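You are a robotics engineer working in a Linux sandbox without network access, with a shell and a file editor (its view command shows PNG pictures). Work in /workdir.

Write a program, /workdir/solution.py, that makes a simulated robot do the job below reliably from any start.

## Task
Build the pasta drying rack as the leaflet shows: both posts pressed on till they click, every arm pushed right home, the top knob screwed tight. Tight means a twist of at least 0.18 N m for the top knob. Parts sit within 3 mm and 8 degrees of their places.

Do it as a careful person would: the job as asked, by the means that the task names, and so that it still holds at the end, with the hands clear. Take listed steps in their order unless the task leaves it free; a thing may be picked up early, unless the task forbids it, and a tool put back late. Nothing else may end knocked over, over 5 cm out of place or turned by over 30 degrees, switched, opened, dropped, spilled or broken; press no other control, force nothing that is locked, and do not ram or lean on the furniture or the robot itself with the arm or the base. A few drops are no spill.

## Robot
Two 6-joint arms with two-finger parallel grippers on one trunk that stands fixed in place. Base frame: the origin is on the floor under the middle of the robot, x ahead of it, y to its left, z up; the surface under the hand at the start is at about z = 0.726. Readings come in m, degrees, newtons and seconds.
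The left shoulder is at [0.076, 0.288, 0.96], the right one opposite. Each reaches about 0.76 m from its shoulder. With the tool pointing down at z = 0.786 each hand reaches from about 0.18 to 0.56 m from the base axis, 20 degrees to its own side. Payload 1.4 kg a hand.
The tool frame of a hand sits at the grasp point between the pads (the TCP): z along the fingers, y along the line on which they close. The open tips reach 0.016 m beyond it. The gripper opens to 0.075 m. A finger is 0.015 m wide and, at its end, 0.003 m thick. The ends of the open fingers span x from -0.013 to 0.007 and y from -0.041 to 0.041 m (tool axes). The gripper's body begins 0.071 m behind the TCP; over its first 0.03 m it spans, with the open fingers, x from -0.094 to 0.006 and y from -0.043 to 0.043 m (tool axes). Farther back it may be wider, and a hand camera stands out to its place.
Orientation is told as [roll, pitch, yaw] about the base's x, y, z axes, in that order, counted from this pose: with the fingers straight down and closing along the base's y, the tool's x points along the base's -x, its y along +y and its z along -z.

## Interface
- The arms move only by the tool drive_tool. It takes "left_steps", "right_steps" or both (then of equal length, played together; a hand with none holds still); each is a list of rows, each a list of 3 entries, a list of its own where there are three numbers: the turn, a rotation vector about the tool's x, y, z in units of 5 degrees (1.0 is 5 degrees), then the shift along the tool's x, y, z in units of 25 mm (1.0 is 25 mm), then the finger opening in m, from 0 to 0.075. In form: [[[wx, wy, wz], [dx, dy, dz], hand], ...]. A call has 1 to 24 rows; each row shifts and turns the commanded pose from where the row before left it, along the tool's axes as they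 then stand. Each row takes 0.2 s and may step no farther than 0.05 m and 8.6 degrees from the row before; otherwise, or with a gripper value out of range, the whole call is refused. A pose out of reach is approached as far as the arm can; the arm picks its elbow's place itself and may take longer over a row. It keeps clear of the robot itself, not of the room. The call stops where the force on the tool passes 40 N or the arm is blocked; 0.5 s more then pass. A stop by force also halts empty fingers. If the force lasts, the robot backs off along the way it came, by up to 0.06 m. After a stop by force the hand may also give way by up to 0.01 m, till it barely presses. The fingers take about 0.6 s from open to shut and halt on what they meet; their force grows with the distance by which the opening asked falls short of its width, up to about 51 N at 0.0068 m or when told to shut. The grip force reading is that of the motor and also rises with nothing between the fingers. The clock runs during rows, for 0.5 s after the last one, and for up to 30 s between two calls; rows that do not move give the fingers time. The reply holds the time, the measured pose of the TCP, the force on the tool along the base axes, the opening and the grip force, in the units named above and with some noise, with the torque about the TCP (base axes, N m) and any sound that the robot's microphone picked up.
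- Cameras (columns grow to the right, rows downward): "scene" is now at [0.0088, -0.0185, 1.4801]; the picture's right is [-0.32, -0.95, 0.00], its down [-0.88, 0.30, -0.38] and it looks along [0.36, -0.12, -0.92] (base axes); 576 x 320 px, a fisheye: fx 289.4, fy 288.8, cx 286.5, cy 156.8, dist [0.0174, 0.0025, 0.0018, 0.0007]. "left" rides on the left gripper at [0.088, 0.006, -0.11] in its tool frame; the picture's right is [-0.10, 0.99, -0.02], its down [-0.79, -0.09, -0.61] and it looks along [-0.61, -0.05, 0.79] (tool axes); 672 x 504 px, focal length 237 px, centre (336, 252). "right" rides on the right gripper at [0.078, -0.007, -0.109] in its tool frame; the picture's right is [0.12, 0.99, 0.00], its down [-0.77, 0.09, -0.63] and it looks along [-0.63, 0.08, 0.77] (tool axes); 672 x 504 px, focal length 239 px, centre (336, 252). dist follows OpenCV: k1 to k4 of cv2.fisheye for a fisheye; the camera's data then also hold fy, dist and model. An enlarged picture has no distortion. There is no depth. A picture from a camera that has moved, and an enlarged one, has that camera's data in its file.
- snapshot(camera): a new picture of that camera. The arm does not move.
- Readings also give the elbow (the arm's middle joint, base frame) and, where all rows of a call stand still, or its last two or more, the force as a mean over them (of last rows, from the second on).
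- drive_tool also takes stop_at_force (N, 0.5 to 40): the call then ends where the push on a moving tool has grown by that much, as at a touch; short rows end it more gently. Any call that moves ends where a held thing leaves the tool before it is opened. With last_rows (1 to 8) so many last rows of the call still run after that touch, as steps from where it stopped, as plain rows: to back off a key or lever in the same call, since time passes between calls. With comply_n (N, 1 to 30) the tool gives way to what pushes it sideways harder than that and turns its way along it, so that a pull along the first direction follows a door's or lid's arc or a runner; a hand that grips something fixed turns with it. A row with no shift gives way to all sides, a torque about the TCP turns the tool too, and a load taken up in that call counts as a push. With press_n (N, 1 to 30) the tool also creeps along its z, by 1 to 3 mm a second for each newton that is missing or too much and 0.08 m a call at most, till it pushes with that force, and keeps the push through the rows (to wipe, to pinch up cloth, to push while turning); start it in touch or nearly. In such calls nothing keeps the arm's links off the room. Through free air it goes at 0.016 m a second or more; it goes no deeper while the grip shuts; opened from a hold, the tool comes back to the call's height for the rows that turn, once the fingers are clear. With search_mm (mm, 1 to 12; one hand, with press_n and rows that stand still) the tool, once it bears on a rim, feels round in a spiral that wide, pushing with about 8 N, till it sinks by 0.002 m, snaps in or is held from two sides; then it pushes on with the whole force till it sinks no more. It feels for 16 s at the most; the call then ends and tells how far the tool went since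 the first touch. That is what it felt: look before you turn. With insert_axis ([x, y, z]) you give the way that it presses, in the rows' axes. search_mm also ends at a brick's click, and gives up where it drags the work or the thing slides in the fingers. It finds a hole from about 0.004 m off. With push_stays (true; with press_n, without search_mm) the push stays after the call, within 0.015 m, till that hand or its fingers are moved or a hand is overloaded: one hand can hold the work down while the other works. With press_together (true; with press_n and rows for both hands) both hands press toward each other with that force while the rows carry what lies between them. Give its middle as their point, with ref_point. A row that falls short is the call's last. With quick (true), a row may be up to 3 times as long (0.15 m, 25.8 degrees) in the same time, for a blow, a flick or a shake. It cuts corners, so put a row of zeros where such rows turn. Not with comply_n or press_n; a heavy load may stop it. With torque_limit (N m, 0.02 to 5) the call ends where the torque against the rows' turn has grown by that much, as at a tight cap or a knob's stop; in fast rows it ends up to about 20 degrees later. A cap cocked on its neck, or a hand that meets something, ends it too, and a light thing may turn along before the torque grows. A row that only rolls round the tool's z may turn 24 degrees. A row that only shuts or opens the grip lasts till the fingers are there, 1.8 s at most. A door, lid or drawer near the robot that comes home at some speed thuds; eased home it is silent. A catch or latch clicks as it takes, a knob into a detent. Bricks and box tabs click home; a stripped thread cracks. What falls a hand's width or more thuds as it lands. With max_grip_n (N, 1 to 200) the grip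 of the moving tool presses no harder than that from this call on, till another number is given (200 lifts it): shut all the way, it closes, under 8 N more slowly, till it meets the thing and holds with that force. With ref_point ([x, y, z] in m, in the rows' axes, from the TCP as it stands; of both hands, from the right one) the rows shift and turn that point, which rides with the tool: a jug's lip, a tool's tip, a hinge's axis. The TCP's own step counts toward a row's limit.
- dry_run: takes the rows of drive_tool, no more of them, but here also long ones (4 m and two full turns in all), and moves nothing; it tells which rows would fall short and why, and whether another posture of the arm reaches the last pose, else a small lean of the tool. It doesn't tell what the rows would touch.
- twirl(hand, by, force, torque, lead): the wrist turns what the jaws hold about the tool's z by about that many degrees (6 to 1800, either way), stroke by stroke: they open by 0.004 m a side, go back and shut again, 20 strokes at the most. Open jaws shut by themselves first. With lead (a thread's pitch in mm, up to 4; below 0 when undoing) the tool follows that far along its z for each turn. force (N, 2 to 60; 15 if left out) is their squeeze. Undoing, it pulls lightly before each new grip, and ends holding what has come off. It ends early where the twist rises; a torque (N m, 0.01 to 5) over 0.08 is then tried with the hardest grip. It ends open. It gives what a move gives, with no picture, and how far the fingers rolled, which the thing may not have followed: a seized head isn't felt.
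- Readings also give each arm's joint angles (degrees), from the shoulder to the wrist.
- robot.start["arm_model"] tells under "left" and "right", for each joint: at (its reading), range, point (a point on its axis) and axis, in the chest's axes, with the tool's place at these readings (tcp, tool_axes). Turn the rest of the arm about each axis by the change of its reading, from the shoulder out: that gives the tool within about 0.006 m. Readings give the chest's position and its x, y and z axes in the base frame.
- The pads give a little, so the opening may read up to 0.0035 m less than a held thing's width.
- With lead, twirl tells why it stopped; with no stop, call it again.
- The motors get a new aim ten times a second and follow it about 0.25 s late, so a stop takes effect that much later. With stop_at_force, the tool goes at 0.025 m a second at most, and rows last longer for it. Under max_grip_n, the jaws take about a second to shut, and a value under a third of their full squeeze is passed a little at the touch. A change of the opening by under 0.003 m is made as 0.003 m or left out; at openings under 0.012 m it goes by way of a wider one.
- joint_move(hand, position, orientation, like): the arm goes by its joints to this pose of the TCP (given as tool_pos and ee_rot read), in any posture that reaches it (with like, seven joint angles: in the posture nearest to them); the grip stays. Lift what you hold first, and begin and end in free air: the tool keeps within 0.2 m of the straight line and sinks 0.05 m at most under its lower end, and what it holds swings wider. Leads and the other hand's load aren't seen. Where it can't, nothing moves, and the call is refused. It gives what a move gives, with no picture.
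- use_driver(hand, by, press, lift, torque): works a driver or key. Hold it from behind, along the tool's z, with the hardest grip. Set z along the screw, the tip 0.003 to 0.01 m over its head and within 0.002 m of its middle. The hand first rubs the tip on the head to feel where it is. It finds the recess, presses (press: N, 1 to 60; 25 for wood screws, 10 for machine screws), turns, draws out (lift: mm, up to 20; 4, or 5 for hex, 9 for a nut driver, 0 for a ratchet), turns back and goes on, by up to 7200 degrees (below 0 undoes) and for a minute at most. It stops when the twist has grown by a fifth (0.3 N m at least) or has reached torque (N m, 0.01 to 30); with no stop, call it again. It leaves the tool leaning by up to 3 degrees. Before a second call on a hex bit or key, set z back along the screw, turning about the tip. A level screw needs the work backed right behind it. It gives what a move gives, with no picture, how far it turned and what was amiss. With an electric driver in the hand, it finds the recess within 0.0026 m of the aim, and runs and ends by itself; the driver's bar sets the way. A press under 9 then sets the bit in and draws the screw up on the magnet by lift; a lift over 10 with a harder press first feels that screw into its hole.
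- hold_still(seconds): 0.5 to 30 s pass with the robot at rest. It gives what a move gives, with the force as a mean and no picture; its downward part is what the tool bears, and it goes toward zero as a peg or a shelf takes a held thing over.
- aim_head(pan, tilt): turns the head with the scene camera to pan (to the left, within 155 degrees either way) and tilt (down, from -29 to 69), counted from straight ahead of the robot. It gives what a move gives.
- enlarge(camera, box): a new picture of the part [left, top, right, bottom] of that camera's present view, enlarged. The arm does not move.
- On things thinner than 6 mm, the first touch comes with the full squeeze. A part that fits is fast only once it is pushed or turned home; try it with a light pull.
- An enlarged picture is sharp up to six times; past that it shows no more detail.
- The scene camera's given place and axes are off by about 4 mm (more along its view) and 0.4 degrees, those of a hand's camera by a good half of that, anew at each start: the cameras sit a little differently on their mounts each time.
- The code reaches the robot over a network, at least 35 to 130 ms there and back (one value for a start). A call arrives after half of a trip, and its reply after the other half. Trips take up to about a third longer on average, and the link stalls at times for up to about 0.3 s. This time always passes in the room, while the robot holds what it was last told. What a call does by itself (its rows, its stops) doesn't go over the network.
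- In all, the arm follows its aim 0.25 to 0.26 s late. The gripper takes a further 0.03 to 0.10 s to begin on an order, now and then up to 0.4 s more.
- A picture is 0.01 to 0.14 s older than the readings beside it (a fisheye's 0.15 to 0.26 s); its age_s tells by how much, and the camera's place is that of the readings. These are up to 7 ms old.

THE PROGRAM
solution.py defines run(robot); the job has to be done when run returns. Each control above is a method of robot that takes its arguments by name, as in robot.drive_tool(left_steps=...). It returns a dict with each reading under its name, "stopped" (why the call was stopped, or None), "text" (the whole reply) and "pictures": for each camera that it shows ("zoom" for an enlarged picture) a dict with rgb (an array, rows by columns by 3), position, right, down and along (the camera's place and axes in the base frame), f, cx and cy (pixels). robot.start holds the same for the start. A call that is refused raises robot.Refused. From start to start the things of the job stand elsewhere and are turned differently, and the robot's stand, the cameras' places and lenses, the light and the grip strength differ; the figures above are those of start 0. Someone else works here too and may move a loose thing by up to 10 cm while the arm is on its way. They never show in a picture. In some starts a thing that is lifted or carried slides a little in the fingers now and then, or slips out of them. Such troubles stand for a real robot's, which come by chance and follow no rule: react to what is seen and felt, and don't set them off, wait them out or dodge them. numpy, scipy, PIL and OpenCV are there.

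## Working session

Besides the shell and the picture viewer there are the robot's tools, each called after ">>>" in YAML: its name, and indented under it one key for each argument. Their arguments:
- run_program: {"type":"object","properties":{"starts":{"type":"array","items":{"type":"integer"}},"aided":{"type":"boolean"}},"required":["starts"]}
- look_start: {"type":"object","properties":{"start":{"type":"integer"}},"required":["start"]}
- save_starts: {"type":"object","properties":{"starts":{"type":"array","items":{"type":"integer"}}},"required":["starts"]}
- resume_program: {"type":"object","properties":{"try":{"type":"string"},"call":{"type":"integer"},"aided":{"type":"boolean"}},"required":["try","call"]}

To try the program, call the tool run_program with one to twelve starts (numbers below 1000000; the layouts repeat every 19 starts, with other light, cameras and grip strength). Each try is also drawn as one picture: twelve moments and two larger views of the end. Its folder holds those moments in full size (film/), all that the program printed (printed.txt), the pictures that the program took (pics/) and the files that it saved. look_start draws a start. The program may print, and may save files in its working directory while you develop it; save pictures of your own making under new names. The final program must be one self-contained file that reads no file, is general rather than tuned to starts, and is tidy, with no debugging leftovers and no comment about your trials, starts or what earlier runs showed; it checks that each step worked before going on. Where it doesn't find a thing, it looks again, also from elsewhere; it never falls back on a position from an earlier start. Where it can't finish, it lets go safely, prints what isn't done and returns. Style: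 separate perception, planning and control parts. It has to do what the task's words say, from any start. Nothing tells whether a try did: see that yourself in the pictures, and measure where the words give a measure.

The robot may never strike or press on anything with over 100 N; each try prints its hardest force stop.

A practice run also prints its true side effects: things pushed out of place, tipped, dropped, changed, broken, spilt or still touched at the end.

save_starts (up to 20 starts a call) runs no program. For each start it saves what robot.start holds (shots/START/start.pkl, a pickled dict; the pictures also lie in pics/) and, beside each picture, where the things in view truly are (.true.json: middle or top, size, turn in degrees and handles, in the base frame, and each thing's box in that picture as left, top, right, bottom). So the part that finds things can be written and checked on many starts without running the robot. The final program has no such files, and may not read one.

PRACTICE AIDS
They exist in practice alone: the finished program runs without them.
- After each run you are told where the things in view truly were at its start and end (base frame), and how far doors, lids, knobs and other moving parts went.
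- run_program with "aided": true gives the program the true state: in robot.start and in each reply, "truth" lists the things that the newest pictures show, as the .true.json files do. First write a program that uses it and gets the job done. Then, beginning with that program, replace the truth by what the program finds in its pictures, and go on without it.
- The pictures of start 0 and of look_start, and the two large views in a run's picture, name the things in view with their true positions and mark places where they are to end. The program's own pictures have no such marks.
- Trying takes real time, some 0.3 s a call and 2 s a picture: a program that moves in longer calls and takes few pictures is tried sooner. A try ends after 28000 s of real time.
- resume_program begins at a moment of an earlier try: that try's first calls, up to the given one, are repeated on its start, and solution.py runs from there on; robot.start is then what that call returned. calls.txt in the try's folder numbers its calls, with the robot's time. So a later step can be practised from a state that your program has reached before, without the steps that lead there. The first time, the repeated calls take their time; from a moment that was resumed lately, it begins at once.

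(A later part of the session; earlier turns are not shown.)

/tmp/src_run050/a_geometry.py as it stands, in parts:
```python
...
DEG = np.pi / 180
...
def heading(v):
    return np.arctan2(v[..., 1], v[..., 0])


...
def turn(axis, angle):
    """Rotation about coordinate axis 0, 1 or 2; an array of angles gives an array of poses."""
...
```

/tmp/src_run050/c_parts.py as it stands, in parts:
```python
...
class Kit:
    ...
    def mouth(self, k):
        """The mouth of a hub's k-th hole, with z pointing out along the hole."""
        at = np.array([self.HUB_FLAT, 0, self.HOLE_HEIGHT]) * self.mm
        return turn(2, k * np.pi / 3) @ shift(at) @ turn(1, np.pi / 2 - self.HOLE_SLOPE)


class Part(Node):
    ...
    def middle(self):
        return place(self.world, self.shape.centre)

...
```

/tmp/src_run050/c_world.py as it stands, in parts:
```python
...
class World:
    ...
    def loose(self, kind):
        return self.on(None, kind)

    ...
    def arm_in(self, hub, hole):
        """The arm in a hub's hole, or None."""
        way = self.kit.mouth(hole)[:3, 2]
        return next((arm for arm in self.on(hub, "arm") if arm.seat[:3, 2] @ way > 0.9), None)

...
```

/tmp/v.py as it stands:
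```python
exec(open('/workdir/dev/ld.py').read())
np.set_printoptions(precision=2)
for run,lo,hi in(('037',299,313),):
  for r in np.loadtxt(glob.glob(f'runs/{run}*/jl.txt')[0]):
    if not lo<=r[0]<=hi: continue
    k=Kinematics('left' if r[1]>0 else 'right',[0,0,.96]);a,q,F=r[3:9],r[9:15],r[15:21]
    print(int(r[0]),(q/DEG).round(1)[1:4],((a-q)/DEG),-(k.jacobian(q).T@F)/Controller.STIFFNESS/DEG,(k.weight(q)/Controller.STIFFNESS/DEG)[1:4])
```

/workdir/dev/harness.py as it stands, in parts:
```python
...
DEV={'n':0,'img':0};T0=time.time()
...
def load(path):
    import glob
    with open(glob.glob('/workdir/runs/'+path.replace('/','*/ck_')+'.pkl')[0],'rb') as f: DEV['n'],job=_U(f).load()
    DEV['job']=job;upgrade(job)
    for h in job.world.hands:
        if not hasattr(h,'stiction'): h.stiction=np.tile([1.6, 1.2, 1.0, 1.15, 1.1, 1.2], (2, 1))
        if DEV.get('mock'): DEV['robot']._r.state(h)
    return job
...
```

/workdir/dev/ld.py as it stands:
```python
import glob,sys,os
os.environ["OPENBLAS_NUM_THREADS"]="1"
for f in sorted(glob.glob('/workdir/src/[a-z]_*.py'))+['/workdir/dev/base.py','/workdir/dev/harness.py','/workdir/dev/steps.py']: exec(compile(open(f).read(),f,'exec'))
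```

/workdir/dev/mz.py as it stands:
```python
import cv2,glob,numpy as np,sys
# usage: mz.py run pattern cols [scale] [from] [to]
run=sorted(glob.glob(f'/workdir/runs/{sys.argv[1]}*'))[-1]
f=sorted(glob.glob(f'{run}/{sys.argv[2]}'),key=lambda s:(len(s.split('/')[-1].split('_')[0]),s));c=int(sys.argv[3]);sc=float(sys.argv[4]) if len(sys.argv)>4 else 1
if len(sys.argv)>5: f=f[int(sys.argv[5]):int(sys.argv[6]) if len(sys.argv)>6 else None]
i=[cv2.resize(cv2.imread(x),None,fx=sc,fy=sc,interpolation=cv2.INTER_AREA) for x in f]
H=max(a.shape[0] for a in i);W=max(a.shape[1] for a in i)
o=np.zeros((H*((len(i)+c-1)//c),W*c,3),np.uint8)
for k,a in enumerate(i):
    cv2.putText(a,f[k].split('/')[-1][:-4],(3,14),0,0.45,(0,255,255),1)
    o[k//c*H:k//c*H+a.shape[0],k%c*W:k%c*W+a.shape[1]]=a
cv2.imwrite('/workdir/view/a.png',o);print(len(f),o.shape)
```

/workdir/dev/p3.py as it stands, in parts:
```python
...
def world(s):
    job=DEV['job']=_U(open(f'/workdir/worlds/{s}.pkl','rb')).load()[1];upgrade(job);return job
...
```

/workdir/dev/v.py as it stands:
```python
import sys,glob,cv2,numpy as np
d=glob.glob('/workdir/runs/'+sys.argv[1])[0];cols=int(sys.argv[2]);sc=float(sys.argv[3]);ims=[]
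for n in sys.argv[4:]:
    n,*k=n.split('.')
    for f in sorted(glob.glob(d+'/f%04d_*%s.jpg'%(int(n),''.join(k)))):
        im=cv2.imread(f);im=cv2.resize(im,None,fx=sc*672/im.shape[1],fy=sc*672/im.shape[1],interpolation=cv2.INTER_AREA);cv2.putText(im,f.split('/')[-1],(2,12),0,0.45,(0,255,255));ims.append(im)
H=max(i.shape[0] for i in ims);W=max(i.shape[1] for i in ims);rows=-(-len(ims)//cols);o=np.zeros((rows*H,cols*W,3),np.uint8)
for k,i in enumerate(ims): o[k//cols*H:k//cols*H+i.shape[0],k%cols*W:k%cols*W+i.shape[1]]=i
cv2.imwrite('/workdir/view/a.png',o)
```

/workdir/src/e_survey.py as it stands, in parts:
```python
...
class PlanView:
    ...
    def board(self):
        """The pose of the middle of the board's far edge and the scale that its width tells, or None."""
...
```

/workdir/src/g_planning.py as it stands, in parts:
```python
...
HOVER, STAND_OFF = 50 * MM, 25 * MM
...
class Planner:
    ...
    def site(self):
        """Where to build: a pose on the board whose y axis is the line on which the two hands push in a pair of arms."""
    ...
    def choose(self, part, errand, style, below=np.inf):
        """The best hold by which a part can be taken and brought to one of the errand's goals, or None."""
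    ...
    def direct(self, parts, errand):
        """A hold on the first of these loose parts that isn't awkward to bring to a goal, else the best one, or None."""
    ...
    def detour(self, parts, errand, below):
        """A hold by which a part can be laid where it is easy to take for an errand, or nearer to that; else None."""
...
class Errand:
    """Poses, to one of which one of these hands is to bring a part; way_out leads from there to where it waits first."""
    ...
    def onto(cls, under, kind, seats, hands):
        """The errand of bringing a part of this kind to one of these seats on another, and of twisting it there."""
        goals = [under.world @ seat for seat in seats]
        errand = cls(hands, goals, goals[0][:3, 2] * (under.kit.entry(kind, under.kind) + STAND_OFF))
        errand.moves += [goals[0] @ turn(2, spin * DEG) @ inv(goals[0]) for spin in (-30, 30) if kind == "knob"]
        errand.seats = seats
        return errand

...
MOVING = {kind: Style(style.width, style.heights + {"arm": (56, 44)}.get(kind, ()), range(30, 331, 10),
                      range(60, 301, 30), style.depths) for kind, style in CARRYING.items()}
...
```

```bash
cd /workdir && dev/lg 050_start192 | awk -F'[# ]' '$2>=470 && $2<=790' | grep -v -E "creep| lean " | cut -c1-200
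```

```text
#471 locate short post 0.92(186) 0.93(199) 0.92 [-0.3 0.3 -0.3 -0.1 -0. -0.2]
#474 take short post (([-1.2, -0.4, 0.3, 0.1, 0.1, 0. ]), 0.0246)
#476 in hand short post 0.91 [0.6 -0.7 -0.1 0.3 -0.5 -0.2]
#480 in hand short post 0.90 [-0.1 -0. -0.1 -0. 0.1 -0.3]
#488 locate short post 0.93(198) 0.92(252) 0.93 [-0.5 -0.1 0.8 0.7 -0.4 -0.6]
#488 hold short post left 3.6 26.8 tilt 125 44 [0.374 0.472 0.742]
#491 locate short post 0.87(176) 0.88(188) 0.87 [-0.5 -2.2 0.8 0.5 -0.1 0.1]
#501 take short post (([2.2, -3.6, -3.7, 0.6, 0.1, 0.4]), 0.0251)
#503 in hand short post 0.70 [1. -4.3 -2.5 -1.5 0.9 -2.9]
#507 in hand short post 0.75 [0.8 0.3 0.2 1.5 0.4 -0.3]
#509 look 0.97(587)/0.95(871) 0.93(47)/0.73(121) [2.2 -1. 38.1 1.1 -1.9 -1.2] doubt 0.17 [333.4 139.1 742.4]
#516 look 0.97(506)/0.95(831) 0.86(70)/0.73(119) [-1.3 0.7 14.2 -1. 0. 0.1] doubt 0.19 [333.7 139.4 742.3]
#523 look 0.97(504)/0.94(823) 0.85(70)/0.71(118) [0.8 -1.4 14.3 -1. -0.1 -0.7] doubt 0.20 [333.8 139.4 742.2]
#527 look 0.97(501)/0.95(831) 0.84(72)/0.75(112) [-0.9 1.2 14.4 0. 0.4 -0.7] doubt 0.20 [333.8 139.4 742.2]
#531 look 0.98(504)/0.95(827) 0.85(73)/0.76(112) [0.2 0.2 15.1 -0.5 0.1 -0.4] doubt 0.19 [333.8 139.4 742.2]
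#540 look 0.96(500)/0.94(818) 0.83(78)/0.73(116) [-0.4 -0. 11.9 0.4 -0.4 -2.6] doubt 0.20 [334.1 136.8 742.2]
#546 look 0.97(508)/0.94(816) 0.80(78)/0.74(115) [-0.3 -0.1 11.8 -0.2 -0.2 -1.9] doubt 0.21 [334.3 136.5 742.1]
#553 look 0.96(505)/0.95(821) 0.85(62)/0.73(114) [0.8 -0.9 16.3 0. -0.4 -1.1] doubt 0.19 [334.6 136.7 742.1]
#559 look 0.96(499)/0.95(823) 0.84(71)/0.75(109) [-0.4 0.6 14.8 -0.4 0.1 -0.4] doubt 0.20 [334.6 136.7 742. ]
#568 look 0.97(499)/0.95(816) 0.84(77)/0.74(115) [-0.2 -0.5 12. 0.1 -0. -2.4] doubt 0.20 [334.6 135.8 742. ]
#574 look 0.96(495)/0.95(813) 0.83(76)/0.75(111) [0.1 -0.2 11.8 0.3 -0.2 -1.9] doubt 0.20 [334.7 135.8 742. ]
#585 look 0.98(514)/0.95(828) 0.87(66)/0.76(106) [-1.1 0.9 15.4 -0.3 0.6 0.2] doubt 0.19 [334.5 135.6 742.1]
#595 look 0.97(501)/0.95(820) 0.84(75)/0.75(107) [0.7 -0.7 13.7 -0.5 0.5 -0.9] doubt 0.20 [334.5 135.6 742.1]
#598 look 0.97(510)/0.94(823) 0.83(72)/0.75(106) [-0.2 0. 13.9 -0.6 0.7 -0.2] doubt 0.20 [334.5 135.6 742.1]
#607 look 0.96(506)/0.94(811) 0.78(80)/0.76(109) [-1.1 0. 11.7 -0. -0.1 -1.7] doubt 0.21 [334.6 135.3 742.1]
#613 look 0.95(492)/0.94(809) 0.79(76)/0.77(108) [-1. -0.1 11.9 -0. -0.1 -1.8] doubt 0.20 [334.9 134.8 742.1]
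#619 look 0.96(513)/0.94(819) 0.87(62)/0.77(109) [0.6 -1.5 15.9 -0.4 -0.1 -1.1] doubt 0.20 [335.3 135.2 742. ]
#627 look 0.97(525)/0.94(823) 0.85(73)/0.77(109) [0.9 0. 15.2 -0.5 -0.2 -0.7] doubt 0.19 [335.4 135.2 742. ]
#630 look 0.97(515)/0.95(824) 0.83(71)/0.75(108) [-0.1 -0. 14.9 -0.6 0. -0.4] doubt 0.20 [335.4 135.2 741.9]
#639 look 0.96(509)/0.95(820) 0.82(77)/0.76(109) [0.4 0.1 12.4 0.1 0.2 -2.1] doubt 0.20 [335.4 135.3 741.9]
#645 look 0.97(512)/0.95(805) 0.83(77)/0.77(110) [1.2 -0.4 11.9 0.5 -0.3 -1.9] doubt 0.20 [335.1 135. 741.9]
#650 look 0.97(520)/0.94(816) 0.88(62)/0.74(106) [0.5 -1.5 16.4 -0.1 0.2 -0.6] doubt 0.19 [335.3 135.2 741.9]
#655 look 0.97(524)/0.95(823) 0.82(75)/0.77(104) [-0.3 0.6 14.5 -0.1 0.6 -0.3] doubt 0.19 [335. 134.9 741.9]
#664 look 0.97(508)/0.95(814) 0.84(76)/0.76(107) [0.1 -0.8 13.2 -0.4 0.2 -1.8] doubt 0.20 [335.1 134.9 741.9]
#670 look 0.97(522)/0.95(815) 0.83(77)/0.75(108) [-0.7 -0.1 14.3 0.2 -0. -1.4] doubt 0.20 [335.1 134.7 741.9]
#678 look 0.98(526)/0.94(811) 0.85(72)/0.78(107) [0.9 -1.1 15.2 0. 0.4 -0.6] doubt 0.20 [335.5 135.1 741.9]
#682 look 0.97(540)/0.94(817) 0.87(69)/0.76(105) [-0.4 0.1 15.7 -0. 0.7 0.1] doubt 0.20 [335.5 135.1 741.8]
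#691 look 0.97(502)/0.94(811) 0.80(74)/0.75(110) [2.1 -0.4 12.1 -0.1 -0.1 -2.4] doubt 0.20 [335.5 135.1 741.8]
#697 look 0.96(501)/0.95(815) 0.80(71)/0.75(111) [1. 0.1 12.8 -0. -0.1 -2.6] doubt 0.20 [335.1 135.6 741.8]
#697 Trouble: the short post doesn't go in
#697 checkpoint trouble697 t=1825 cpu=113
#702 in hand short post 0.63 [-0.3 -0.1 -0.1 0.1 1.5 -0.6]
#716 find turn [0.48 0.49 0.51 0.51 0.53 0.58 0.7 0.87 0.87 0.53 0.5 0.49 0.47 0.46 0.47]
#716 recovered {}
#716 hold short post left 1.4 25.5 tilt 145 44 [0.404 0.5 0.765]
#719 locate short post 0.68(137) 0.83(413) 0.68 [-1.4 1. 1.3 -0.1 -0.6 0.1]
#722 take short post (([0.2, 0. , -0.2, -0.4, -0.1, 0.1]), 0.0254)
#724 in hand short post 0.73 [-0.1 0.1 0.5 0.2 -0.2 -0.4]
#727 in hand short post 0.63 [-0. -0. -0.1 0.3 0.2 -0. ]
#729 look 0.98(512)/0.95(720) 0.86(47)/0.00(0) [-1. 0.6 36. 0.5 0. -0. ] doubt 0.55 [335. 135.6 741.9]
#734 look 0.96(479)/0.93(598) 0.79(65)/0.00(0) [-1. 1.1 15. 1.1 -0.3 -0.3] doubt 0.47 [335.3 135.9 741.9]
#740 look 0.95(487)/0.93(599) 0.76(62)/0.00(0) [-0. -0.2 15.1 0.9 -0.6 -0.3] doubt 0.47 [335.4 136. 741.9]
#747 look 0.92(454)/0.93(483) 0.58(85)/0.00(0) [0.1 0.1 1.4 0.3 -0. 1.5] doubt 0.44 [335.1 135.7 742. ]
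#750 drive_tool {'heard': 'snap'}
#756 rack 0.91(181)/0.93(543) [334.8 135.4 742. ] lon0.8 arm0.8 arm0.5 arm0.9 arm0.1 arm0.5 arm-0.5 hub0.5 sho0.3(0.87,0.83,41)
#758 checkpoint shor10 t=1965 cpu=128
#758 hold hub right 0.3 21.0 tilt 136 71 [0.557 -0.089 0.741]
#761 locate hub 0.92(239) 0.94(288) 0.92 [1.1 -2.8 0.8 -0.1 -0.2 -0.2]
#764 take hub (([-0.1, -0.3, 0.6, -0.3, -0.2, 0. ]), 0.0518)
#766 in hand hub 0.84 [-1.3 0.3 1.5 -0.1 -0.3 0.6]
#769 in hand hub 0.82 [-0.1 -0. 0. 0. -0.1 0.1]
#771 look 0.96(573)/0.96(624) 0.80(230)/0.00(0) [-4.5 3.7 47.3 -0. -0.6 1.3] doubt 0.52 [335.2 135.6 742. ]
#778 look 0.97(532)/0.96(657) 0.79(231)/0.00(0) [-0.4 -2.1 24. -0.6 0.9 -0.1] doubt 0.48 [335.3 135.8 742. ]
#785 look 0.98(496)/0.95(660) 0.79(231)/0.00(0) [-0.3 0.7 26. 0.1 0.9 0.6] doubt 0.48 [335.3 135.8 741.9]
#790 look 0.96(501)/0.94(625) 0.79(231)/0.00(0) [0.4 -0. 10. 0.1 0.7 -0.1] doubt 0.47 [335.1 135.5 741.9]
```

```bash
cd /workdir && python dev/v.py 050_start192 4 0.55 471 488 491 531 719 740 2>&1 | tail -3; dev/lg 050_start192 | awk -F'[# ]' '$2>=915 && $2<=1125' | grep -v -E "creep| lean " | cut -c1-230
```

```text
#915 take hub (([-0.2, -0.2, 1.1, -0.2, -0. , 0.1]), 0.0517)
#921 rack 0.85(1022)/0.91(546) [333.6 137.4 742.3] lon1.0 arm0.4 arm0.2 arm0.2 arm0.2 arm-0.1 arm0.5 arm0.1 arm0.3 hub0.6 hub0.0 sho0.4
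#923 face 0.8568935299243544 [3.348 -0.344 -0. ]
#923 hold arm left 3.3 84.9 tilt 115 29 [0.248 0.484 0.742]
#925 hold arm right 1.6 74.7 tilt 220 29 [0.45 -0.145 0.742]
#928 locate arm 0.99(117) 0.99(146) 0.99 [-1.2 2.1 1.1 -0.5 -0.3 -0.4]
#929 locate arm 0.98(122) 0.96(333) 0.98 [1.9 -1.9 1.1 -0.4 -0.5 -0.3]
#933 take arm (([0.2, -0.4, 0.7, 0.1, 0. , -0.1]), 0.0101) (([-1.4, 0.1, -0.6, -0.1, -0.3, 0.1]), 0.0099)
#935 in hand arm 0.97 [-4.1 -0.7 0.2 -0. 2.6 -0.4]
#936 in hand arm 0.97 [27.2 -3. 2.7 -0.6 -11.1 -1.4]
#939 in hand arm 0.98 [-0.7 0. 0.1 0.1 0.4 -0. ]
#943 in hand arm 0.95 [0.4 -0.4 0.8 -0.2 -0.1 -0.2]
#945 look 0.95(691)/0.92(1285) 1.00(52)/0.96(65) [-0.2 3.7 39.9 0.1 -0.6 -0.4] doubt 0.51 [333.9 137.5 742.3]
#950 look 0.96(812)/0.91(1263) 0.98(62)/0.92(65) [0.3 0.5 18.3 0.2 -0.6 0.3] doubt 0.48 [333.9 137.4 742.3]
#956 look 0.95(847)/0.92(1247) 1.00(45)/0.97(45) [0.1 0.3 10. 0.2 -0.1 -0.1] doubt 0.72 [334. 137.5 742.4]
#958 look 0.94(465)/0.92(1211) 0.96(130)/0.24(62) [0.1 -0.3 43.1 0.2 -0.7 -0.7] doubt 0.59 [333.6 137.5 742.4]
#963 look 0.94(411)/0.92(1133) 0.96(130)/0.21(58) [0.4 -0.9 15.9 -0.2 -0.9 0.1] doubt 0.41 [333.6 137.5 742.5]
#971 look 0.94(401)/0.92(1134) 0.96(130)/0.23(58) [-0.8 -0. 15.9 -0.1 -0.4 0.4] doubt 0.42 [333.7 137.4 742.5]
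#976 look 0.89(377)/0.92(1126) 0.97(127)/0.22(40) [4.5 -1.2 10.3 0.1 -0.1 -0.7] doubt 0.61 [333.9 137.5 742.5]
#984 drive_tool {'heard': 'thud'}
#988 find turn [0.29 0.32 0.31 0.31 0.32 0.36 0.48 0.47 0.44 0.33 0.32 0.31 0.31 0.33 0.32]
#988 rack 0.96(1188)/0.93(1152)/0.90(1498) [341.1 119.4 742.4] lon1.1 arm0.0 arm0.3 arm-0.1 arm0.2 arm0.2 arm1.4 arm0.1 arm-1.7(0.31,0.34,13) arm5.7(0.98,1.00,22) arm0.4 hub0.8 hub0.1 sho0.4
#988 Trouble: the rack isn't as it was
#988 checkpoint trouble988 t=2595 cpu=169
#1005 find turn [0.43 0.44 0.45 0.46 0.48 0.51 0.6 0.88 0.62 0.5 0.47 0.45 0.43 0.43 0.42]
#1005 gone arm 0.15 199
#1005 recovered {}
#1005 face 6.32967256731942 [-3.958 17.51 -0. ]
#1005 hold hub left 0.5 17.2 tilt 140 71 [0.34 0.119 0.964]
#1009 rack 0.92(1170)/0.93(1286) [341.2 119.6 742.4] lon1.0 arm0.2 arm0.2 arm-0.1 arm0.1 arm0.0 arm1.2 arm0.1 arm5.2(0.99,0.00,0) arm0.2 hub0.8 hub0.1 sho0.4
#1013 take hub (([-0.8, 0.2, -0.3, 0.2, -0.1, -0. ]), 0.0518)
#1020 rack 0.91(1149)/0.92(1277) [337.9 136.8 742.4] lon1.0 arm0.2 arm0.3 arm-0.1 arm0.2 arm0.0 arm1.2 arm0.1 arm5.2(0.98,0.00,0) arm0.0 hub0.8 hub0.1 sho0.4
#1022 face -0.16188600240354997 [-0.968 -0.049 -0. ]
#1022 hold arm right 1.4 111.0 tilt 220 29 [0.434 -0.111 0.741]
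#1025 locate arm 0.81(104) 0.83(287) 0.51 [3.2 -4.2 -3.5 0.8 0. 0.8]
#1026 locate arm 1.00(103)/0.95(108) 0.88(288)/0.96(327) 0.97 [3. -5.7 -1.8 0.5 -0.2 0.8]
#1036 take arm (([-6.3, 1.9, 0.4, -0. , -1.3, 0.9]), 0.0098)
#1038 in hand arm 0.72 [-3.8 1.7 0.8 2. 2.5 -1.4]
#1041 in hand arm 0.80 [4.1 -3.7 0.7 -1.3 -1.4 -0.9]
#1043 look 0.92(499)/0.93(1292) 0.95(111)/0.95(79) [7.2 -3.4 38.8 -1.9 -0.8 -1.2] doubt 0.23 [338.4 137.1 742.4]
#1052 look 0.95(495)/0.94(1222) 0.96(113)/0.92(78) [0.8 -1.9 18.1 -0.3 0.6 -0.6] doubt 0.26 [338.2 137.1 742.4]
#1062 look 0.94(518)/0.94(1218) 0.97(114)/0.93(78) [-0.1 0. 17. 0.1 0.7 -0.5] doubt 0.24 [338.2 137.1 742.5]
#1070 look 0.95(479)/0.93(1176) 0.98(97)/0.97(59) [0.8 -0.7 7.9 -2. 0.4 0. ] doubt 0.70 [338.4 137.6 742.5]
#1070 hold arm left 3.2 118.3 tilt 125 29 [0.31 0.22 0.965]
#1074 rack 0.92(1224)/0.93(1581) [338.4 137.5 742.5] lon1.1 arm0.0 arm0.2 arm0.2 arm0.1 arm-0.1 arm1.3 arm-0.1 arm5.7(0.98,0.97,25) arm0.3 hub0.8 hub0.2 sho0.5
#1077 take arm (([-0.6, -0. , 0.5, -0.2, 0. , -0.2]), 0.0101)
#1095 rack 0.94(1345)/0.93(1207)/0.93(1685) [341.4 135.8 742.4] lon1.0 arm-0.3 arm0.2 arm0.1 arm0.2 arm0.2 arm0.3 arm0.1 arm0.3(0.98,0.98,41) arm0.1 hub0.8 hub0.1 sho0.5 arm1.8(0.95,0.87,21)
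#1099 pair True [0. -0.1 1.8 1.3 -0.6 -0. ] [0.1 0.3 0.3 1. -0.5 -0. ]
#1099 checkpoint pair15 t=2905 cpu=194
#1099 face 60.82815571574092 [-4.099 1.475 -0. ]
#1099 hold hub left 0.8 17.2 tilt 140 71 [0.34 0.135 0.964]
#1103 rack 0.91(1254)/0.93(1347) [341.4 135.8 742.4] lon1.0 arm-0.0 arm0.2 arm-0.0 arm0.2 arm0.2 arm0.6 arm0.0 arm0.3 arm0.1 hub0.8 hub0.0 sho0.5 arm1.1
#1105 take hub (([-0.4, 0.4, 0.2, 0.2, -0.2, 0. ]), 0.0518)
#1112 rack 0.85(1212)/0.89(664) [334.5 141.6 742.3] lon1.0 arm-0.0 arm0.5 arm-0.1 arm0.2 arm0.4 arm0.6 arm-0.0 arm0.7 arm0.3 hub0.8 hub0.0 sho0.5 arm1.1
#1114 face 0.5313463533933611 [2.138 -4.504 -0. ]
#1114 Trouble: there is no arm that can be taken
#1114 checkpoint trouble1114 t=3022 cpu=269
#1120 find turn [0.42 0.4 0.42 0.43 0.44 0.46 0.62 0.79 0.6 0.46 0.42 0.42 0.4 0.42 0.37]
#1120 recovered {}
#1120 face 0.5352431004185958 [2.016 -4.645 -0. ]
#1120 Trouble: there is no arm that can be taken
#1120 checkpoint trouble1120 t=3142 cpu=365
```

View /workdir/view/a.png

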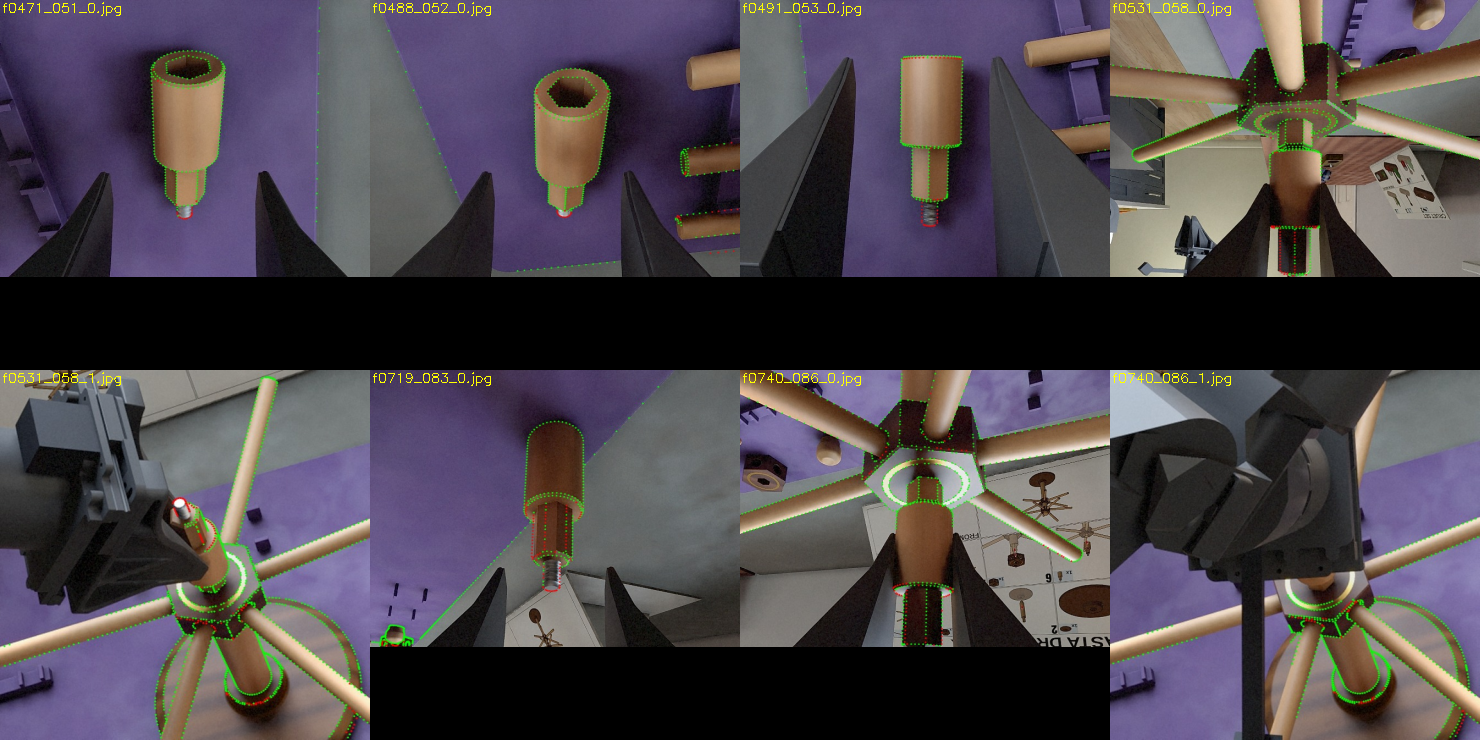

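```bash
cd /workdir && cat > dev/q1.py <<'EOF'
exec(open('dev/ld.py').read())
job=load('050_start192/trouble1114');w=job.world;P=job.planner
print(job.site[:3,3],w.board.world[:3,3],heading(w.board.world[:3,0])/DEG)
hub=[p for p in w.rack if p.kind=='hub' and p.parent.kind=='short post'][0]
for p in w.loose('arm')+w.loose('knob'): print(p.kind,p.middle,p.world[:3,2],p.world[:3,3])
holes=[k for k in range(6) if not w.arm_in(hub,k)];print(holes,[(hub.world@w.kit.mouth(k))[:3,2] for k in holes])
holes.sort(key=lambda k:-(hub.world@w.kit.mouth(k))[1,2])
for h,hole in zip(w.hands,holes):
    seats = [w.kit.seats("arm", "hub")[hole] @ turn(2, spin * DEG) for spin in (0, -10, 10)]
    e=Errand.onto(hub,'arm',seats,[h])
    for p in w.loose('arm'):
        t=time.time();d=P.direct([p],e);print(h.name,p.middle,'direct',d and d.cost,end=' ')
        for hh in w.hands:
            d=P.choose(p,Errand([hh],[p.world],HOVER*Z),MOVING['arm']);print('takeable',hh.name,d and d.cost,end=' ')
        d=P.detour([p],e,np.inf);print('detour',d and d.cost,time.time()-t)
EOF
python dev/q1.py; ls runs/050_start192/film | tail -3
```

```text
[0.336 0.137 0.728] [0.371 0.158 0.728] 16.712114219081613
arm [ 0.45  -0.186  0.742] [ 0.961  0.277 -0.016] [ 0.382 -0.206  0.743]
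arm [ 0.202 -0.081  0.724] [-0.22   0.976  0.   ] [ 0.217 -0.15   0.724]
knob [0.514 0.017 0.743] [-0.05  -0.017  0.999] [0.515 0.017 0.729]
[0, 3] [array([-0.332,  0.941,  0.066]), array([ 0.333, -0.94 ,  0.074])]
left [ 0.45  -0.186  0.742] direct 5.802987932574015 takeable left 5.457297392430473 takeable right 1.0158179068922084 detour 6.5875374680172625 32.68148756027222
left [ 0.202 -0.081  0.724] direct None takeable left None takeable right None detour None 169.98956632614136
right [ 0.45  -0.186  0.742] direct 2.1454179196559626 takeable left 5.457297392430473 takeable right 1.0158179068922084 detour 8.957303845211275 25.578888654708862
right [ 0.202 -0.081  0.724] direct None takeable left None takeable right None detour None 87.87900257110596
09_1217s.png
10_1508s.png
11_1738s.png
```

```bash
cd /workdir && n=$(ls runs/050_start192/pics/*zoom.png | wc -l); python dev/mz.py 050_start192 'pics/*zoom.png' 3 0.7 $((n-6)) $n
```

```text
6 (806, 1209, 3)
```

View /workdir/view/a.png

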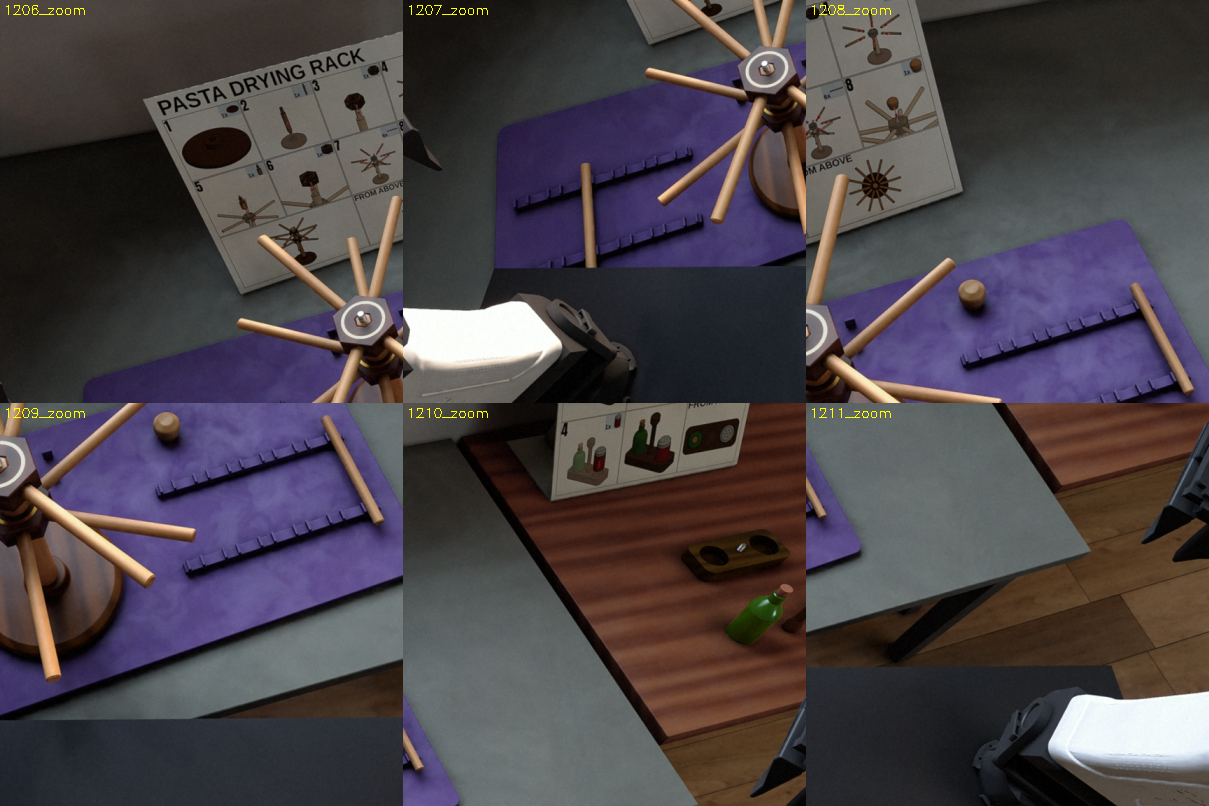

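```bash
cd /workdir && cat > dev/q1.py <<'EOF'
exec(open('dev/ld.py').read())
import os
for f in sorted(glob.glob('runs/050_start192/ck_*'),key=os.path.getmtime):
    job=load('050_start192/'+f.split('ck_')[1][:-4]);w=job.world
    print(f[-22:],DEV['n'],[tuple((p.middle[:2]*1000).round().astype(int).tolist()) for p in w.loose('arm')])
EOF
python dev/q1.py | sort -k2 -n; dev/lg 050_start192 | grep -E "calib|gone|recovered|Trouble|hold arm"; sed -n 1,84p src/e_survey.py; sed -n 108,230p src/e_survey.py
```

```text
50_start192/ck_cal.pkl 50 [(283, 370), (271, 408), (260, 446), (404, -34), (415, -72), (393, 4), (427, -110), (294, 332), (450, -145), (248, 484), (305, 294), (450, -186)]
_start192/ck_long2.pkl 111 [(283, 370), (271, 408), (260, 446), (404, -34), (415, -72), (393, 4), (427, -110), (294, 332), (450, -145), (248, 484), (305, 294), (450, -186)]
0_start192/ck_hub3.pkl 155 [(283, 370), (271, 408), (260, 446), (404, -34), (415, -72), (393, 4), (427, -110), (294, 332), (450, -145), (248, 484), (305, 294), (450, -186)]
t192/ck_trouble218.pkl 218 [(283, 370), (271, 408), (260, 446), (404, -34), (415, -72), (427, -110), (294, 332), (450, -145), (248, 484), (450, -186)]
_start192/ck_pair5.pkl 265 [(283, 370), (259, 446), (404, -34), (415, -72), (427, -110), (294, 332), (450, -145), (248, 484), (450, -186), (203, -84)]
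_start192/ck_pair7.pkl 356 [(283, 370), (259, 446), (415, -72), (427, -110), (450, -145), (248, 484), (450, -186), (203, -84)]
_start192/ck_pair9.pkl 453 [(259, 446), (427, -110), (450, -145), (248, 484), (450, -186), (203, -84)]
t192/ck_trouble457.pkl 457 [(259, 446), (427, -110), (450, -145), (248, 484), (450, -186), (203, -84)]
t192/ck_trouble697.pkl 697 [(259, 446), (427, -110), (450, -145), (248, 484), (450, -186), (202, -81)]
start192/ck_shor10.pkl 758 [(259, 446), (427, -110), (450, -145), (248, 484), (450, -186), (202, -81)]
_start192/ck_hub11.pkl 802 [(259, 446), (427, -110), (450, -145), (248, 484), (450, -186), (202, -81)]
start192/ck_pair13.pkl 909 [(450, -145), (248, 484), (450, -186), (202, -81)]
t192/ck_trouble988.pkl 988 [(450, -186), (202, -81)]
start192/ck_pair15.pkl 1099 [(450, -186), (202, -81)]
192/ck_trouble1114.pkl 1114 [(450, -186), (202, -81)]
192/ck_trouble1120.pkl 1120 [(451, -186), (201, -77)]
192/ck_trouble1126.pkl 1126 [(451, -186), (203, -84)]
192/ck_trouble1132.pkl 1132 [(451, -186), (202, -83)]
192/ck_trouble1138.pkl 1138 [(451, -186), (207, -105)]
192/ck_trouble1144.pkl 1144 [(451, -186), (207, -105)]
192/ck_trouble1150.pkl 1150 [(451, -186), (208, -108)]
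50_start192/ck_end.pkl 1150 [(451, -186), (208, -108)]
#50 calibrated [6, 6] 37.9 scale 1.0084 [1.6 0.4 0.6 -5.7 -1.5 -2.5] [-2. 0.6 0.3 0.9 1.4 -7.8] {}
#155 hold arm left 3.6 59.9 tilt 260 29 [0.305 0.294 0.742]
#157 hold arm right 0.5 97.9 tilt 230 29 [0.393 0.004 0.742]
#218 Trouble: stopped in row 5 (left hand): the arm was blocked (arm near the other arm); the commanded pose is now the measured one
#235 gone arm 0.60 133
#235 recovered {}
#235 hold arm left 2.1 119.0 tilt 220 29 [0.304 0.212 0.907]
#237 hold arm right 1.0 119.4 tilt 150 29 [0.372 0.062 0.907]
#279 hold arm left 3.2 85.7 tilt 115 29 [0.294 0.332 0.742]
#281 hold arm right 1.3 73.7 tilt 230 29 [0.404 -0.034 0.742]
#371 hold arm left 3.2 83.4 tilt 110 29 [0.283 0.37 0.742]
#373 hold arm right 1.3 73.7 tilt 230 29 [0.415 -0.072 0.742]
#457 Trouble: the short post isn't where it was
#468 recovered {}
#697 Trouble: the short post doesn't go in
#716 recovered {}
#823 hold arm left 3.8 84.9 tilt 115 29 [0.259 0.446 0.742]
#825 hold arm right 1.7 73.7 tilt 230 29 [0.427 -0.11 0.742]
#923 hold arm left 3.3 84.9 tilt 115 29 [0.248 0.484 0.742]
#925 hold arm right 1.6 74.7 tilt 220 29 [0.45 -0.145 0.742]
#988 Trouble: the rack isn't as it was
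#1005 gone arm 0.15 199
#1005 recovered {}
#1022 hold arm right 1.4 111.0 tilt 220 29 [0.434 -0.111 0.741]
#1070 hold arm left 3.2 118.3 tilt 125 29 [0.31 0.22 0.965]
#1114 Trouble: there is no arm that can be taken
#1120 recovered {}
#1120 Trouble: there is no arm that can be taken
#1126 recovered {}
#1126 Trouble: there is no arm that can be taken
#1132 recovered {}
#1132 Trouble: there is no arm that can be taken
#1138 gone arm 0.61 65
#1138 recovered {}
#1138 Trouble: there is no arm that can be taken
#1144 recovered {}
#1144 Trouble: there is no arm that can be taken
#1150 recovered {}
#1150 Trouble: there is no arm that can be taken
# ======================================================================================
# Perception: finding the parts on the table
# ======================================================================================


class PlanView:
    """Pictures laid onto a level plane, with maps of brightness and colour relative to the table's; the board's purple is 1."""

    STEP = 2 * MM

    def __init__(self, pictures, z):
        x, y = np.meshgrid(np.arange(0.1, 0.95, self.STEP), np.arange(-0.7, 0.7, self.STEP), indexing="ij")
        self.grid, self.eye = np.stack([x, y, np.full_like(x, z)], -1), pictures[0].camera.world[:3, 3]
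        colour, total = 0, 1e-9
        for picture in pictures:
            pixels = picture.project(self.grid)
            weight = np.minimum(pixels, picture.size - 1 - pixels).min(-1, keepdims=True).clip(0) ** 2
            colour, total = colour + weight * tone(picture.sample(1.0, pixels)), total + weight
        seen = total[..., 0] > 0.1
        colour = np.float32((colour / total - np.median((colour / total)[seen], 0)) * seen[..., None])
        self.light, self.warm, purple = colour[..., 0], colour[..., 1], -colour[..., 1] / 2 - colour[..., 2]
        self.purple = purple / max(np.percentile(purple[seen], 95), 0.25)

    def _blur(self, image, metres):
        return cv2.GaussianBlur(image, (0, 0), metres / self.STEP)

    def _peaks(self, score, least, apart):
        size = 2 * int(apart / self.STEP) + 1
        rows, columns = np.nonzero((score >= cv2.dilate(score, np.ones((size, size)))) & (score > least))
        order = np.argsort(-score[rows, columns])
        return list(zip(rows[order], columns[order]))

    def spots(self, image, radius, least):
        """Points where a round patch stands out from its surroundings, the clearest first."""
        score = self._blur(image, 0.5 * radius) - self._blur(image, 1.3 * radius)
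        return [self.grid[at] for at in self._peaks(score, least, 1.5 * radius)]

    def holes(self, radius):
        """Points that are darker than a whole ring round them, the clearest first."""
        size = round(radius / self.STEP)
        ring = cv2.circle(np.zeros((2 * size + 1,) * 2, np.uint8), (size, size), size, 1)
        return [self.grid[at] for at in self._peaks(cv2.erode(self.light, ring) - self._blur(self.light, 2.5 * MM), 0.1, radius)]

    def bars(self, image, length, width, least, headings=np.arange(0, 180, 3) * DEG):
        """Middles and headings of bars that stand out from both their sides, the clearest first."""
        rows, columns = image.shape
        side = int(np.hypot(rows, columns))
        a, b, band = (2 * int(size / self.STEP / 2) + 1 for size in (length, width, 6 * MM))
        best, way = np.zeros_like(image), np.zeros_like(image)
        for angle in headings:
            M = cv2.getRotationMatrix2D((columns / 2, rows / 2), 90 - angle / DEG, 1)
            M[:, 2] += (side - columns) / 2, (side - rows) / 2
            turned = cv2.warpAffine(image, M, (side, side))
            flanks = [np.roll(cv2.blur(turned, (a, band)), k * (b // 2 + band), 0) for k in (-1, 1)]
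            score = cv2.blur(turned, (a, b)) - np.maximum(*flanks)
            score = cv2.warpAffine(score, M, (columns, rows), flags=cv2.WARP_INVERSE_MAP | cv2.INTER_LINEAR)
            way[score > best] = angle
            best = np.maximum(best, score)
        return [(self.grid[at], float(way[at])) for at in self._peaks(best, least, 6 * MM)]

    def board(self):
        """The pose of the middle of the board's far edge and the scale that its width tells, or None."""
        for level in (0.42, 0.6, 0.28):
            mask = cv2.morphologyEx(np.uint8((self.purple > level) & (self.grid[..., 0] > 0.2)), cv2.MORPH_OPEN, np.ones((3, 3)))
            count, labels, stats, _ = cv2.connectedComponentsWithStats(mask)
            if count > 1 and stats[1:, 4].max() * self.STEP ** 2 > 0.05:
                points = self.grid[labels == 1 + stats[1:, 4].argmax()]
                centre, size, angle = cv2.minAreaRect(np.float32(points[:, :2]))
                angle, scale = wrap(angle * DEG + (size[0] > size[1]) * np.pi / 2, np.pi), max(size) / (2 * Kit.BOARD[1] * MM)
                if 0.87 < scale < 1.17:
                    return shift(*centre, points[0, 2]) @ turn(2, angle) @ shift(min(size) / 2 * X), scale
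        return None

    def lifted(self, point, z):
        """The point at height z that looks as if it lay at this point of the plane."""
        return self.eye + (point - self.eye) * (z - self.eye[2]) / (point[2] - self.eye[2])

    def at(self, image, points):
        """The values of a map where these points appear."""
        flat = self.eye + (points - self.eye) * (self.grid[0, 0, 2] - self.eye[2]) / (points - self.eye)[:, 2:]
        cells = np.clip(np.round((flat - self.grid[0, 0])[:, :2] / self.STEP), 0, np.array(image.shape) - 1)
        return image[tuple(cells.astype(int).T)]




class Survey:
    """Finds loose things in pictures: colour suggests places, and a part's edges have to confirm them."""

    ENOUGH, SURE = 0.6, 0.76

    def __init__(self, world, pictures):
        self.world, self.pictures, self.kit = world, pictures, world.kit
        self.view = PlanView(pictures, world.top + 12 * MM)
        self.pale = cv2.morphologyEx(self.view.warm, cv2.MORPH_TOPHAT, np.ones((31, 31))).clip(0, 0.7)

    def _standing(self, seed, height, yaws, flipped=None):
        """Poses of an upright part that shows the seed at this height of its own."""
        ground = self.world.ground(self.view.lifted(seed, self.world.top + height * MM))
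        at = self.view.lifted(seed, ground + height * self.kit.mm)
        over = np.eye(4) if flipped is None else shift(flipped * self.kit.mm * Z) @ turn(0, np.pi)
        return [shift(at[0], at[1], ground) @ turn(2, yaw * DEG) @ over for yaw in yaws]

    def _lying(self, seed, height, middles, headings):
        """Poses of a lying part that shows the seed so far along its axis; across the board's edge it slants."""
        poses = []
        for middle, way in itertools.product(middles, headings):
            back, front = (self.world.ground(seed + k * (20 + middle) * MM * turn(2, way)[:3, 0]) for k in (-1, 1))
            rests = {(self.world.ground(seed), 0), ((back + front) / 2, np.arctan2(front - back, 2 * middle * MM))}
            for ground, slant in rests:
                at = self.view.lifted(seed, ground + height * self.kit.mm)
                poses.append(shift(at) @ turn(2, way) @ turn(1, np.pi / 2 - slant) @ shift(-middle * self.kit.mm * Z))
        return poses

    def _rods(self, seed, way, notched):
        """Poses of an arm that shows as a bar at the seed: in the rails' notches, or else on whatever lies under it."""
        world, mm = self.world, self.kit.mm
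        a, b = ends = [seed + k * 70 * mm * turn(2, way)[:3, 0] for k in (-1, 1)]
        for _ in range(2):
            a, b = map(self.view.lifted, ends, [world.top + 14 * mm] * 2 if notched else world.bed(a, b, 5.5 * mm))
        return [frame(b - a, -Z, (a + b) / 2) @ shift(-middle * mm * Z) for middle in (70, 52, 88)]

    def _seeds(self, kind):
        """Places that look like this kind of part, each with poses to try there; usual poses come first."""
        view, mm, all_round = self.view, self.kit.mm, np.arange(0, 360, 24) * DEG
        if kind == "arm":
            bars = view.bars(self.pale, 140 * mm, 10 * mm, 0.12)
            return [(at, self._rods(at, way, self.world.notched(at, way))) for at, way in bars]
        if kind == "long post":
            return [(at, self._lying(at, 13, (80, 62, 98), [way, way + np.pi]))
                    for at, way in view.bars(self.pale, 128 * mm, 26 * mm, 0.15, np.arange(0, 180, 6) * DEG)]
        if kind in ("foot", "hub"):
            around = wreath((55 if kind == "foot" else 15) * mm, 0, 0, 12)[:, :3]
            holes = [at for at in view.holes(11 * mm) if np.mean(view.at(view.purple, at + around) < 0.5) > 0.8]
            usual = [(at, self._standing(at, Kit.HEIGHT[kind], (0, 20, 40))) for at in holes]
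            rare = [(at, self._standing(at, 24.3, (0, 20, 40), 24.3)
                     + self._lying(view.lifted(at, at[2] + 26 * mm), 26.25, [14], all_round)) for at in holes]
            return usual + rare * (kind == "hub")
        blobs = view.spots(self.pale, 15 * mm, 0.1)
        if kind == "short post":
            return [(at, self._standing(at, 22, (0, 30)) + self._lying(at, 13, (20, 36), all_round)) for at in blobs]
        return ([(at, self._standing(at, 15, [0])) for at in blobs]
                + [(at, self._standing(at, 15, [0], 27.7) + self._lying(at, 15, [15], all_round[::2])) for at in blobs])

    def _taken(self, points, others):
        """The share of these points at which a known part accounts for what is seen."""
        far = np.array([self.view.lifted(point, self.world.top - 20 * MM) for point in points])
        covers = [p.shape.hides(place(inv(p.world), self.view.eye), place(inv(p.world), far), 2 * MM) for p in others]
        return np.mean(np.any(covers, 0))

    def _filled(self, part):
        """How well the inside of a part's outline has the colour of its wood."""
        inside = np.r_[part.balls[:, :3], (0.3 * part.middle + 0.7 * part.corners)[::4]]
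        wood = self.view.at(self.pale, inside) > 0.15 if part.shape.pale else self.view.at(self.view.purple, inside) < 0.5
        return min(1.0, wood.mean() / (0.5 if part.kind == "arm" else 0.7 if part.shape.pale else 0.92))

    def find(self, kind, count, unsure=loose_spread):
        """Up to so many parts of a kind that the world doesn't know of yet, the surest first."""
        found, blockers = {}, self.world.bodies()
        for at, guesses in self._seeds(kind):
            sure = [part for part in found if found[part] > self.SURE]
            if len(sure) >= count:
                break
            part = Part(kind, self.kit, guesses[0])
            claim = part.balls[::4, :3] if kind == "arm" else [at]
            if not self.world.plausible(at) or self._taken(claim, self.world.parts + sure) > 0.4:
                continue
            share = best_fit(self.pictures, part, guesses, unsure, blockers)
            for _ in range(2 * (share > self.ENOUGH / 2)):
                share = best_fit(self.pictures, part, spun(part.world, 1 if kind in ("arm", "knob") else 4), unsure, blockers)
            doubts = sum(other.kind == kind and norm(other.middle - part.middle) < 15 * MM for other in self.world.mirages)
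            share *= self._filled(part) * 0.85 ** doubts
            rivals = [other for other in found if self._taken(claim, [other]) > 0.4]
            if share > max([self.ENOUGH] + [found[other] for other in rivals]):
                found = {**{other: found[other] for other in found if other not in rivals}, part: share}
                part.share = share
        return sorted(found, key=found.get, reverse=True)[:count]

    def gauge(self):
        """The kit's scale at which the foot stands on the board, or None if the foot isn't seen."""
        eye = self.view.eye
        sight = lambda part: spread((0, 0, 25), 0, inv(part.world) @ frame(eye - part.middle, X, part.middle))
        for foot in self.find("foot", 1, lambda part: loose_spread(part) + sight(part)):
            return self.kit.mm / MM * (eye[2] - self.world.top) / (eye[2] - foot.world[2, 3])

    def leaflet(self):
        """The pose of the middle of the leaflet's lower edge, or None."""
        view, board = self.view, self.world.board.world
        behind = place(inv(board), view.grid)[..., 0] - Kit.BOARD[0] * self.kit.mm
        edges = cv2.Canny(np.uint8(np.clip(128 + 100 * view.light, 0, 255)), 20, 40) * (behind > 0.012) * (behind < 0.35)
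        edges = cv2.dilate(edges, np.ones((3, 1)))
        lines = cv2.HoughLinesP(edges, 1, DEG / 4, 80, minLineLength=80, maxLineGap=3)
        poses, steps, window = [], np.arange(-0.4, 0.4, view.STEP), np.ones(int(Leaflet.WIDTH / view.STEP))
        for u0, v0, u1, v1 in [] if lines is None else lines[:, 0]:
            a, b = view.grid[v0, u0], view.grid[v1, u1]
            line, way = (a + b) / 2 + np.outer(steps, unit(b - a)), wrap(heading(b - a) - np.pi / 2, np.pi)
            cover = np.convolve(view.at(edges, line) > 0, window / len(window), "same")
            if cover.max() > 0.8 and abs(way - heading(board[:3, 0])) < 45 * DEG:
                poses.append(shift(view.lifted(line[cover > cover.max() - 0.01].mean(0), self.world.table)) @ turn(2, way))
        return min(poses, key=lambda T: (T[:3, 3] - board[:3, 3]) @ board[:3, 0], default=None)
```

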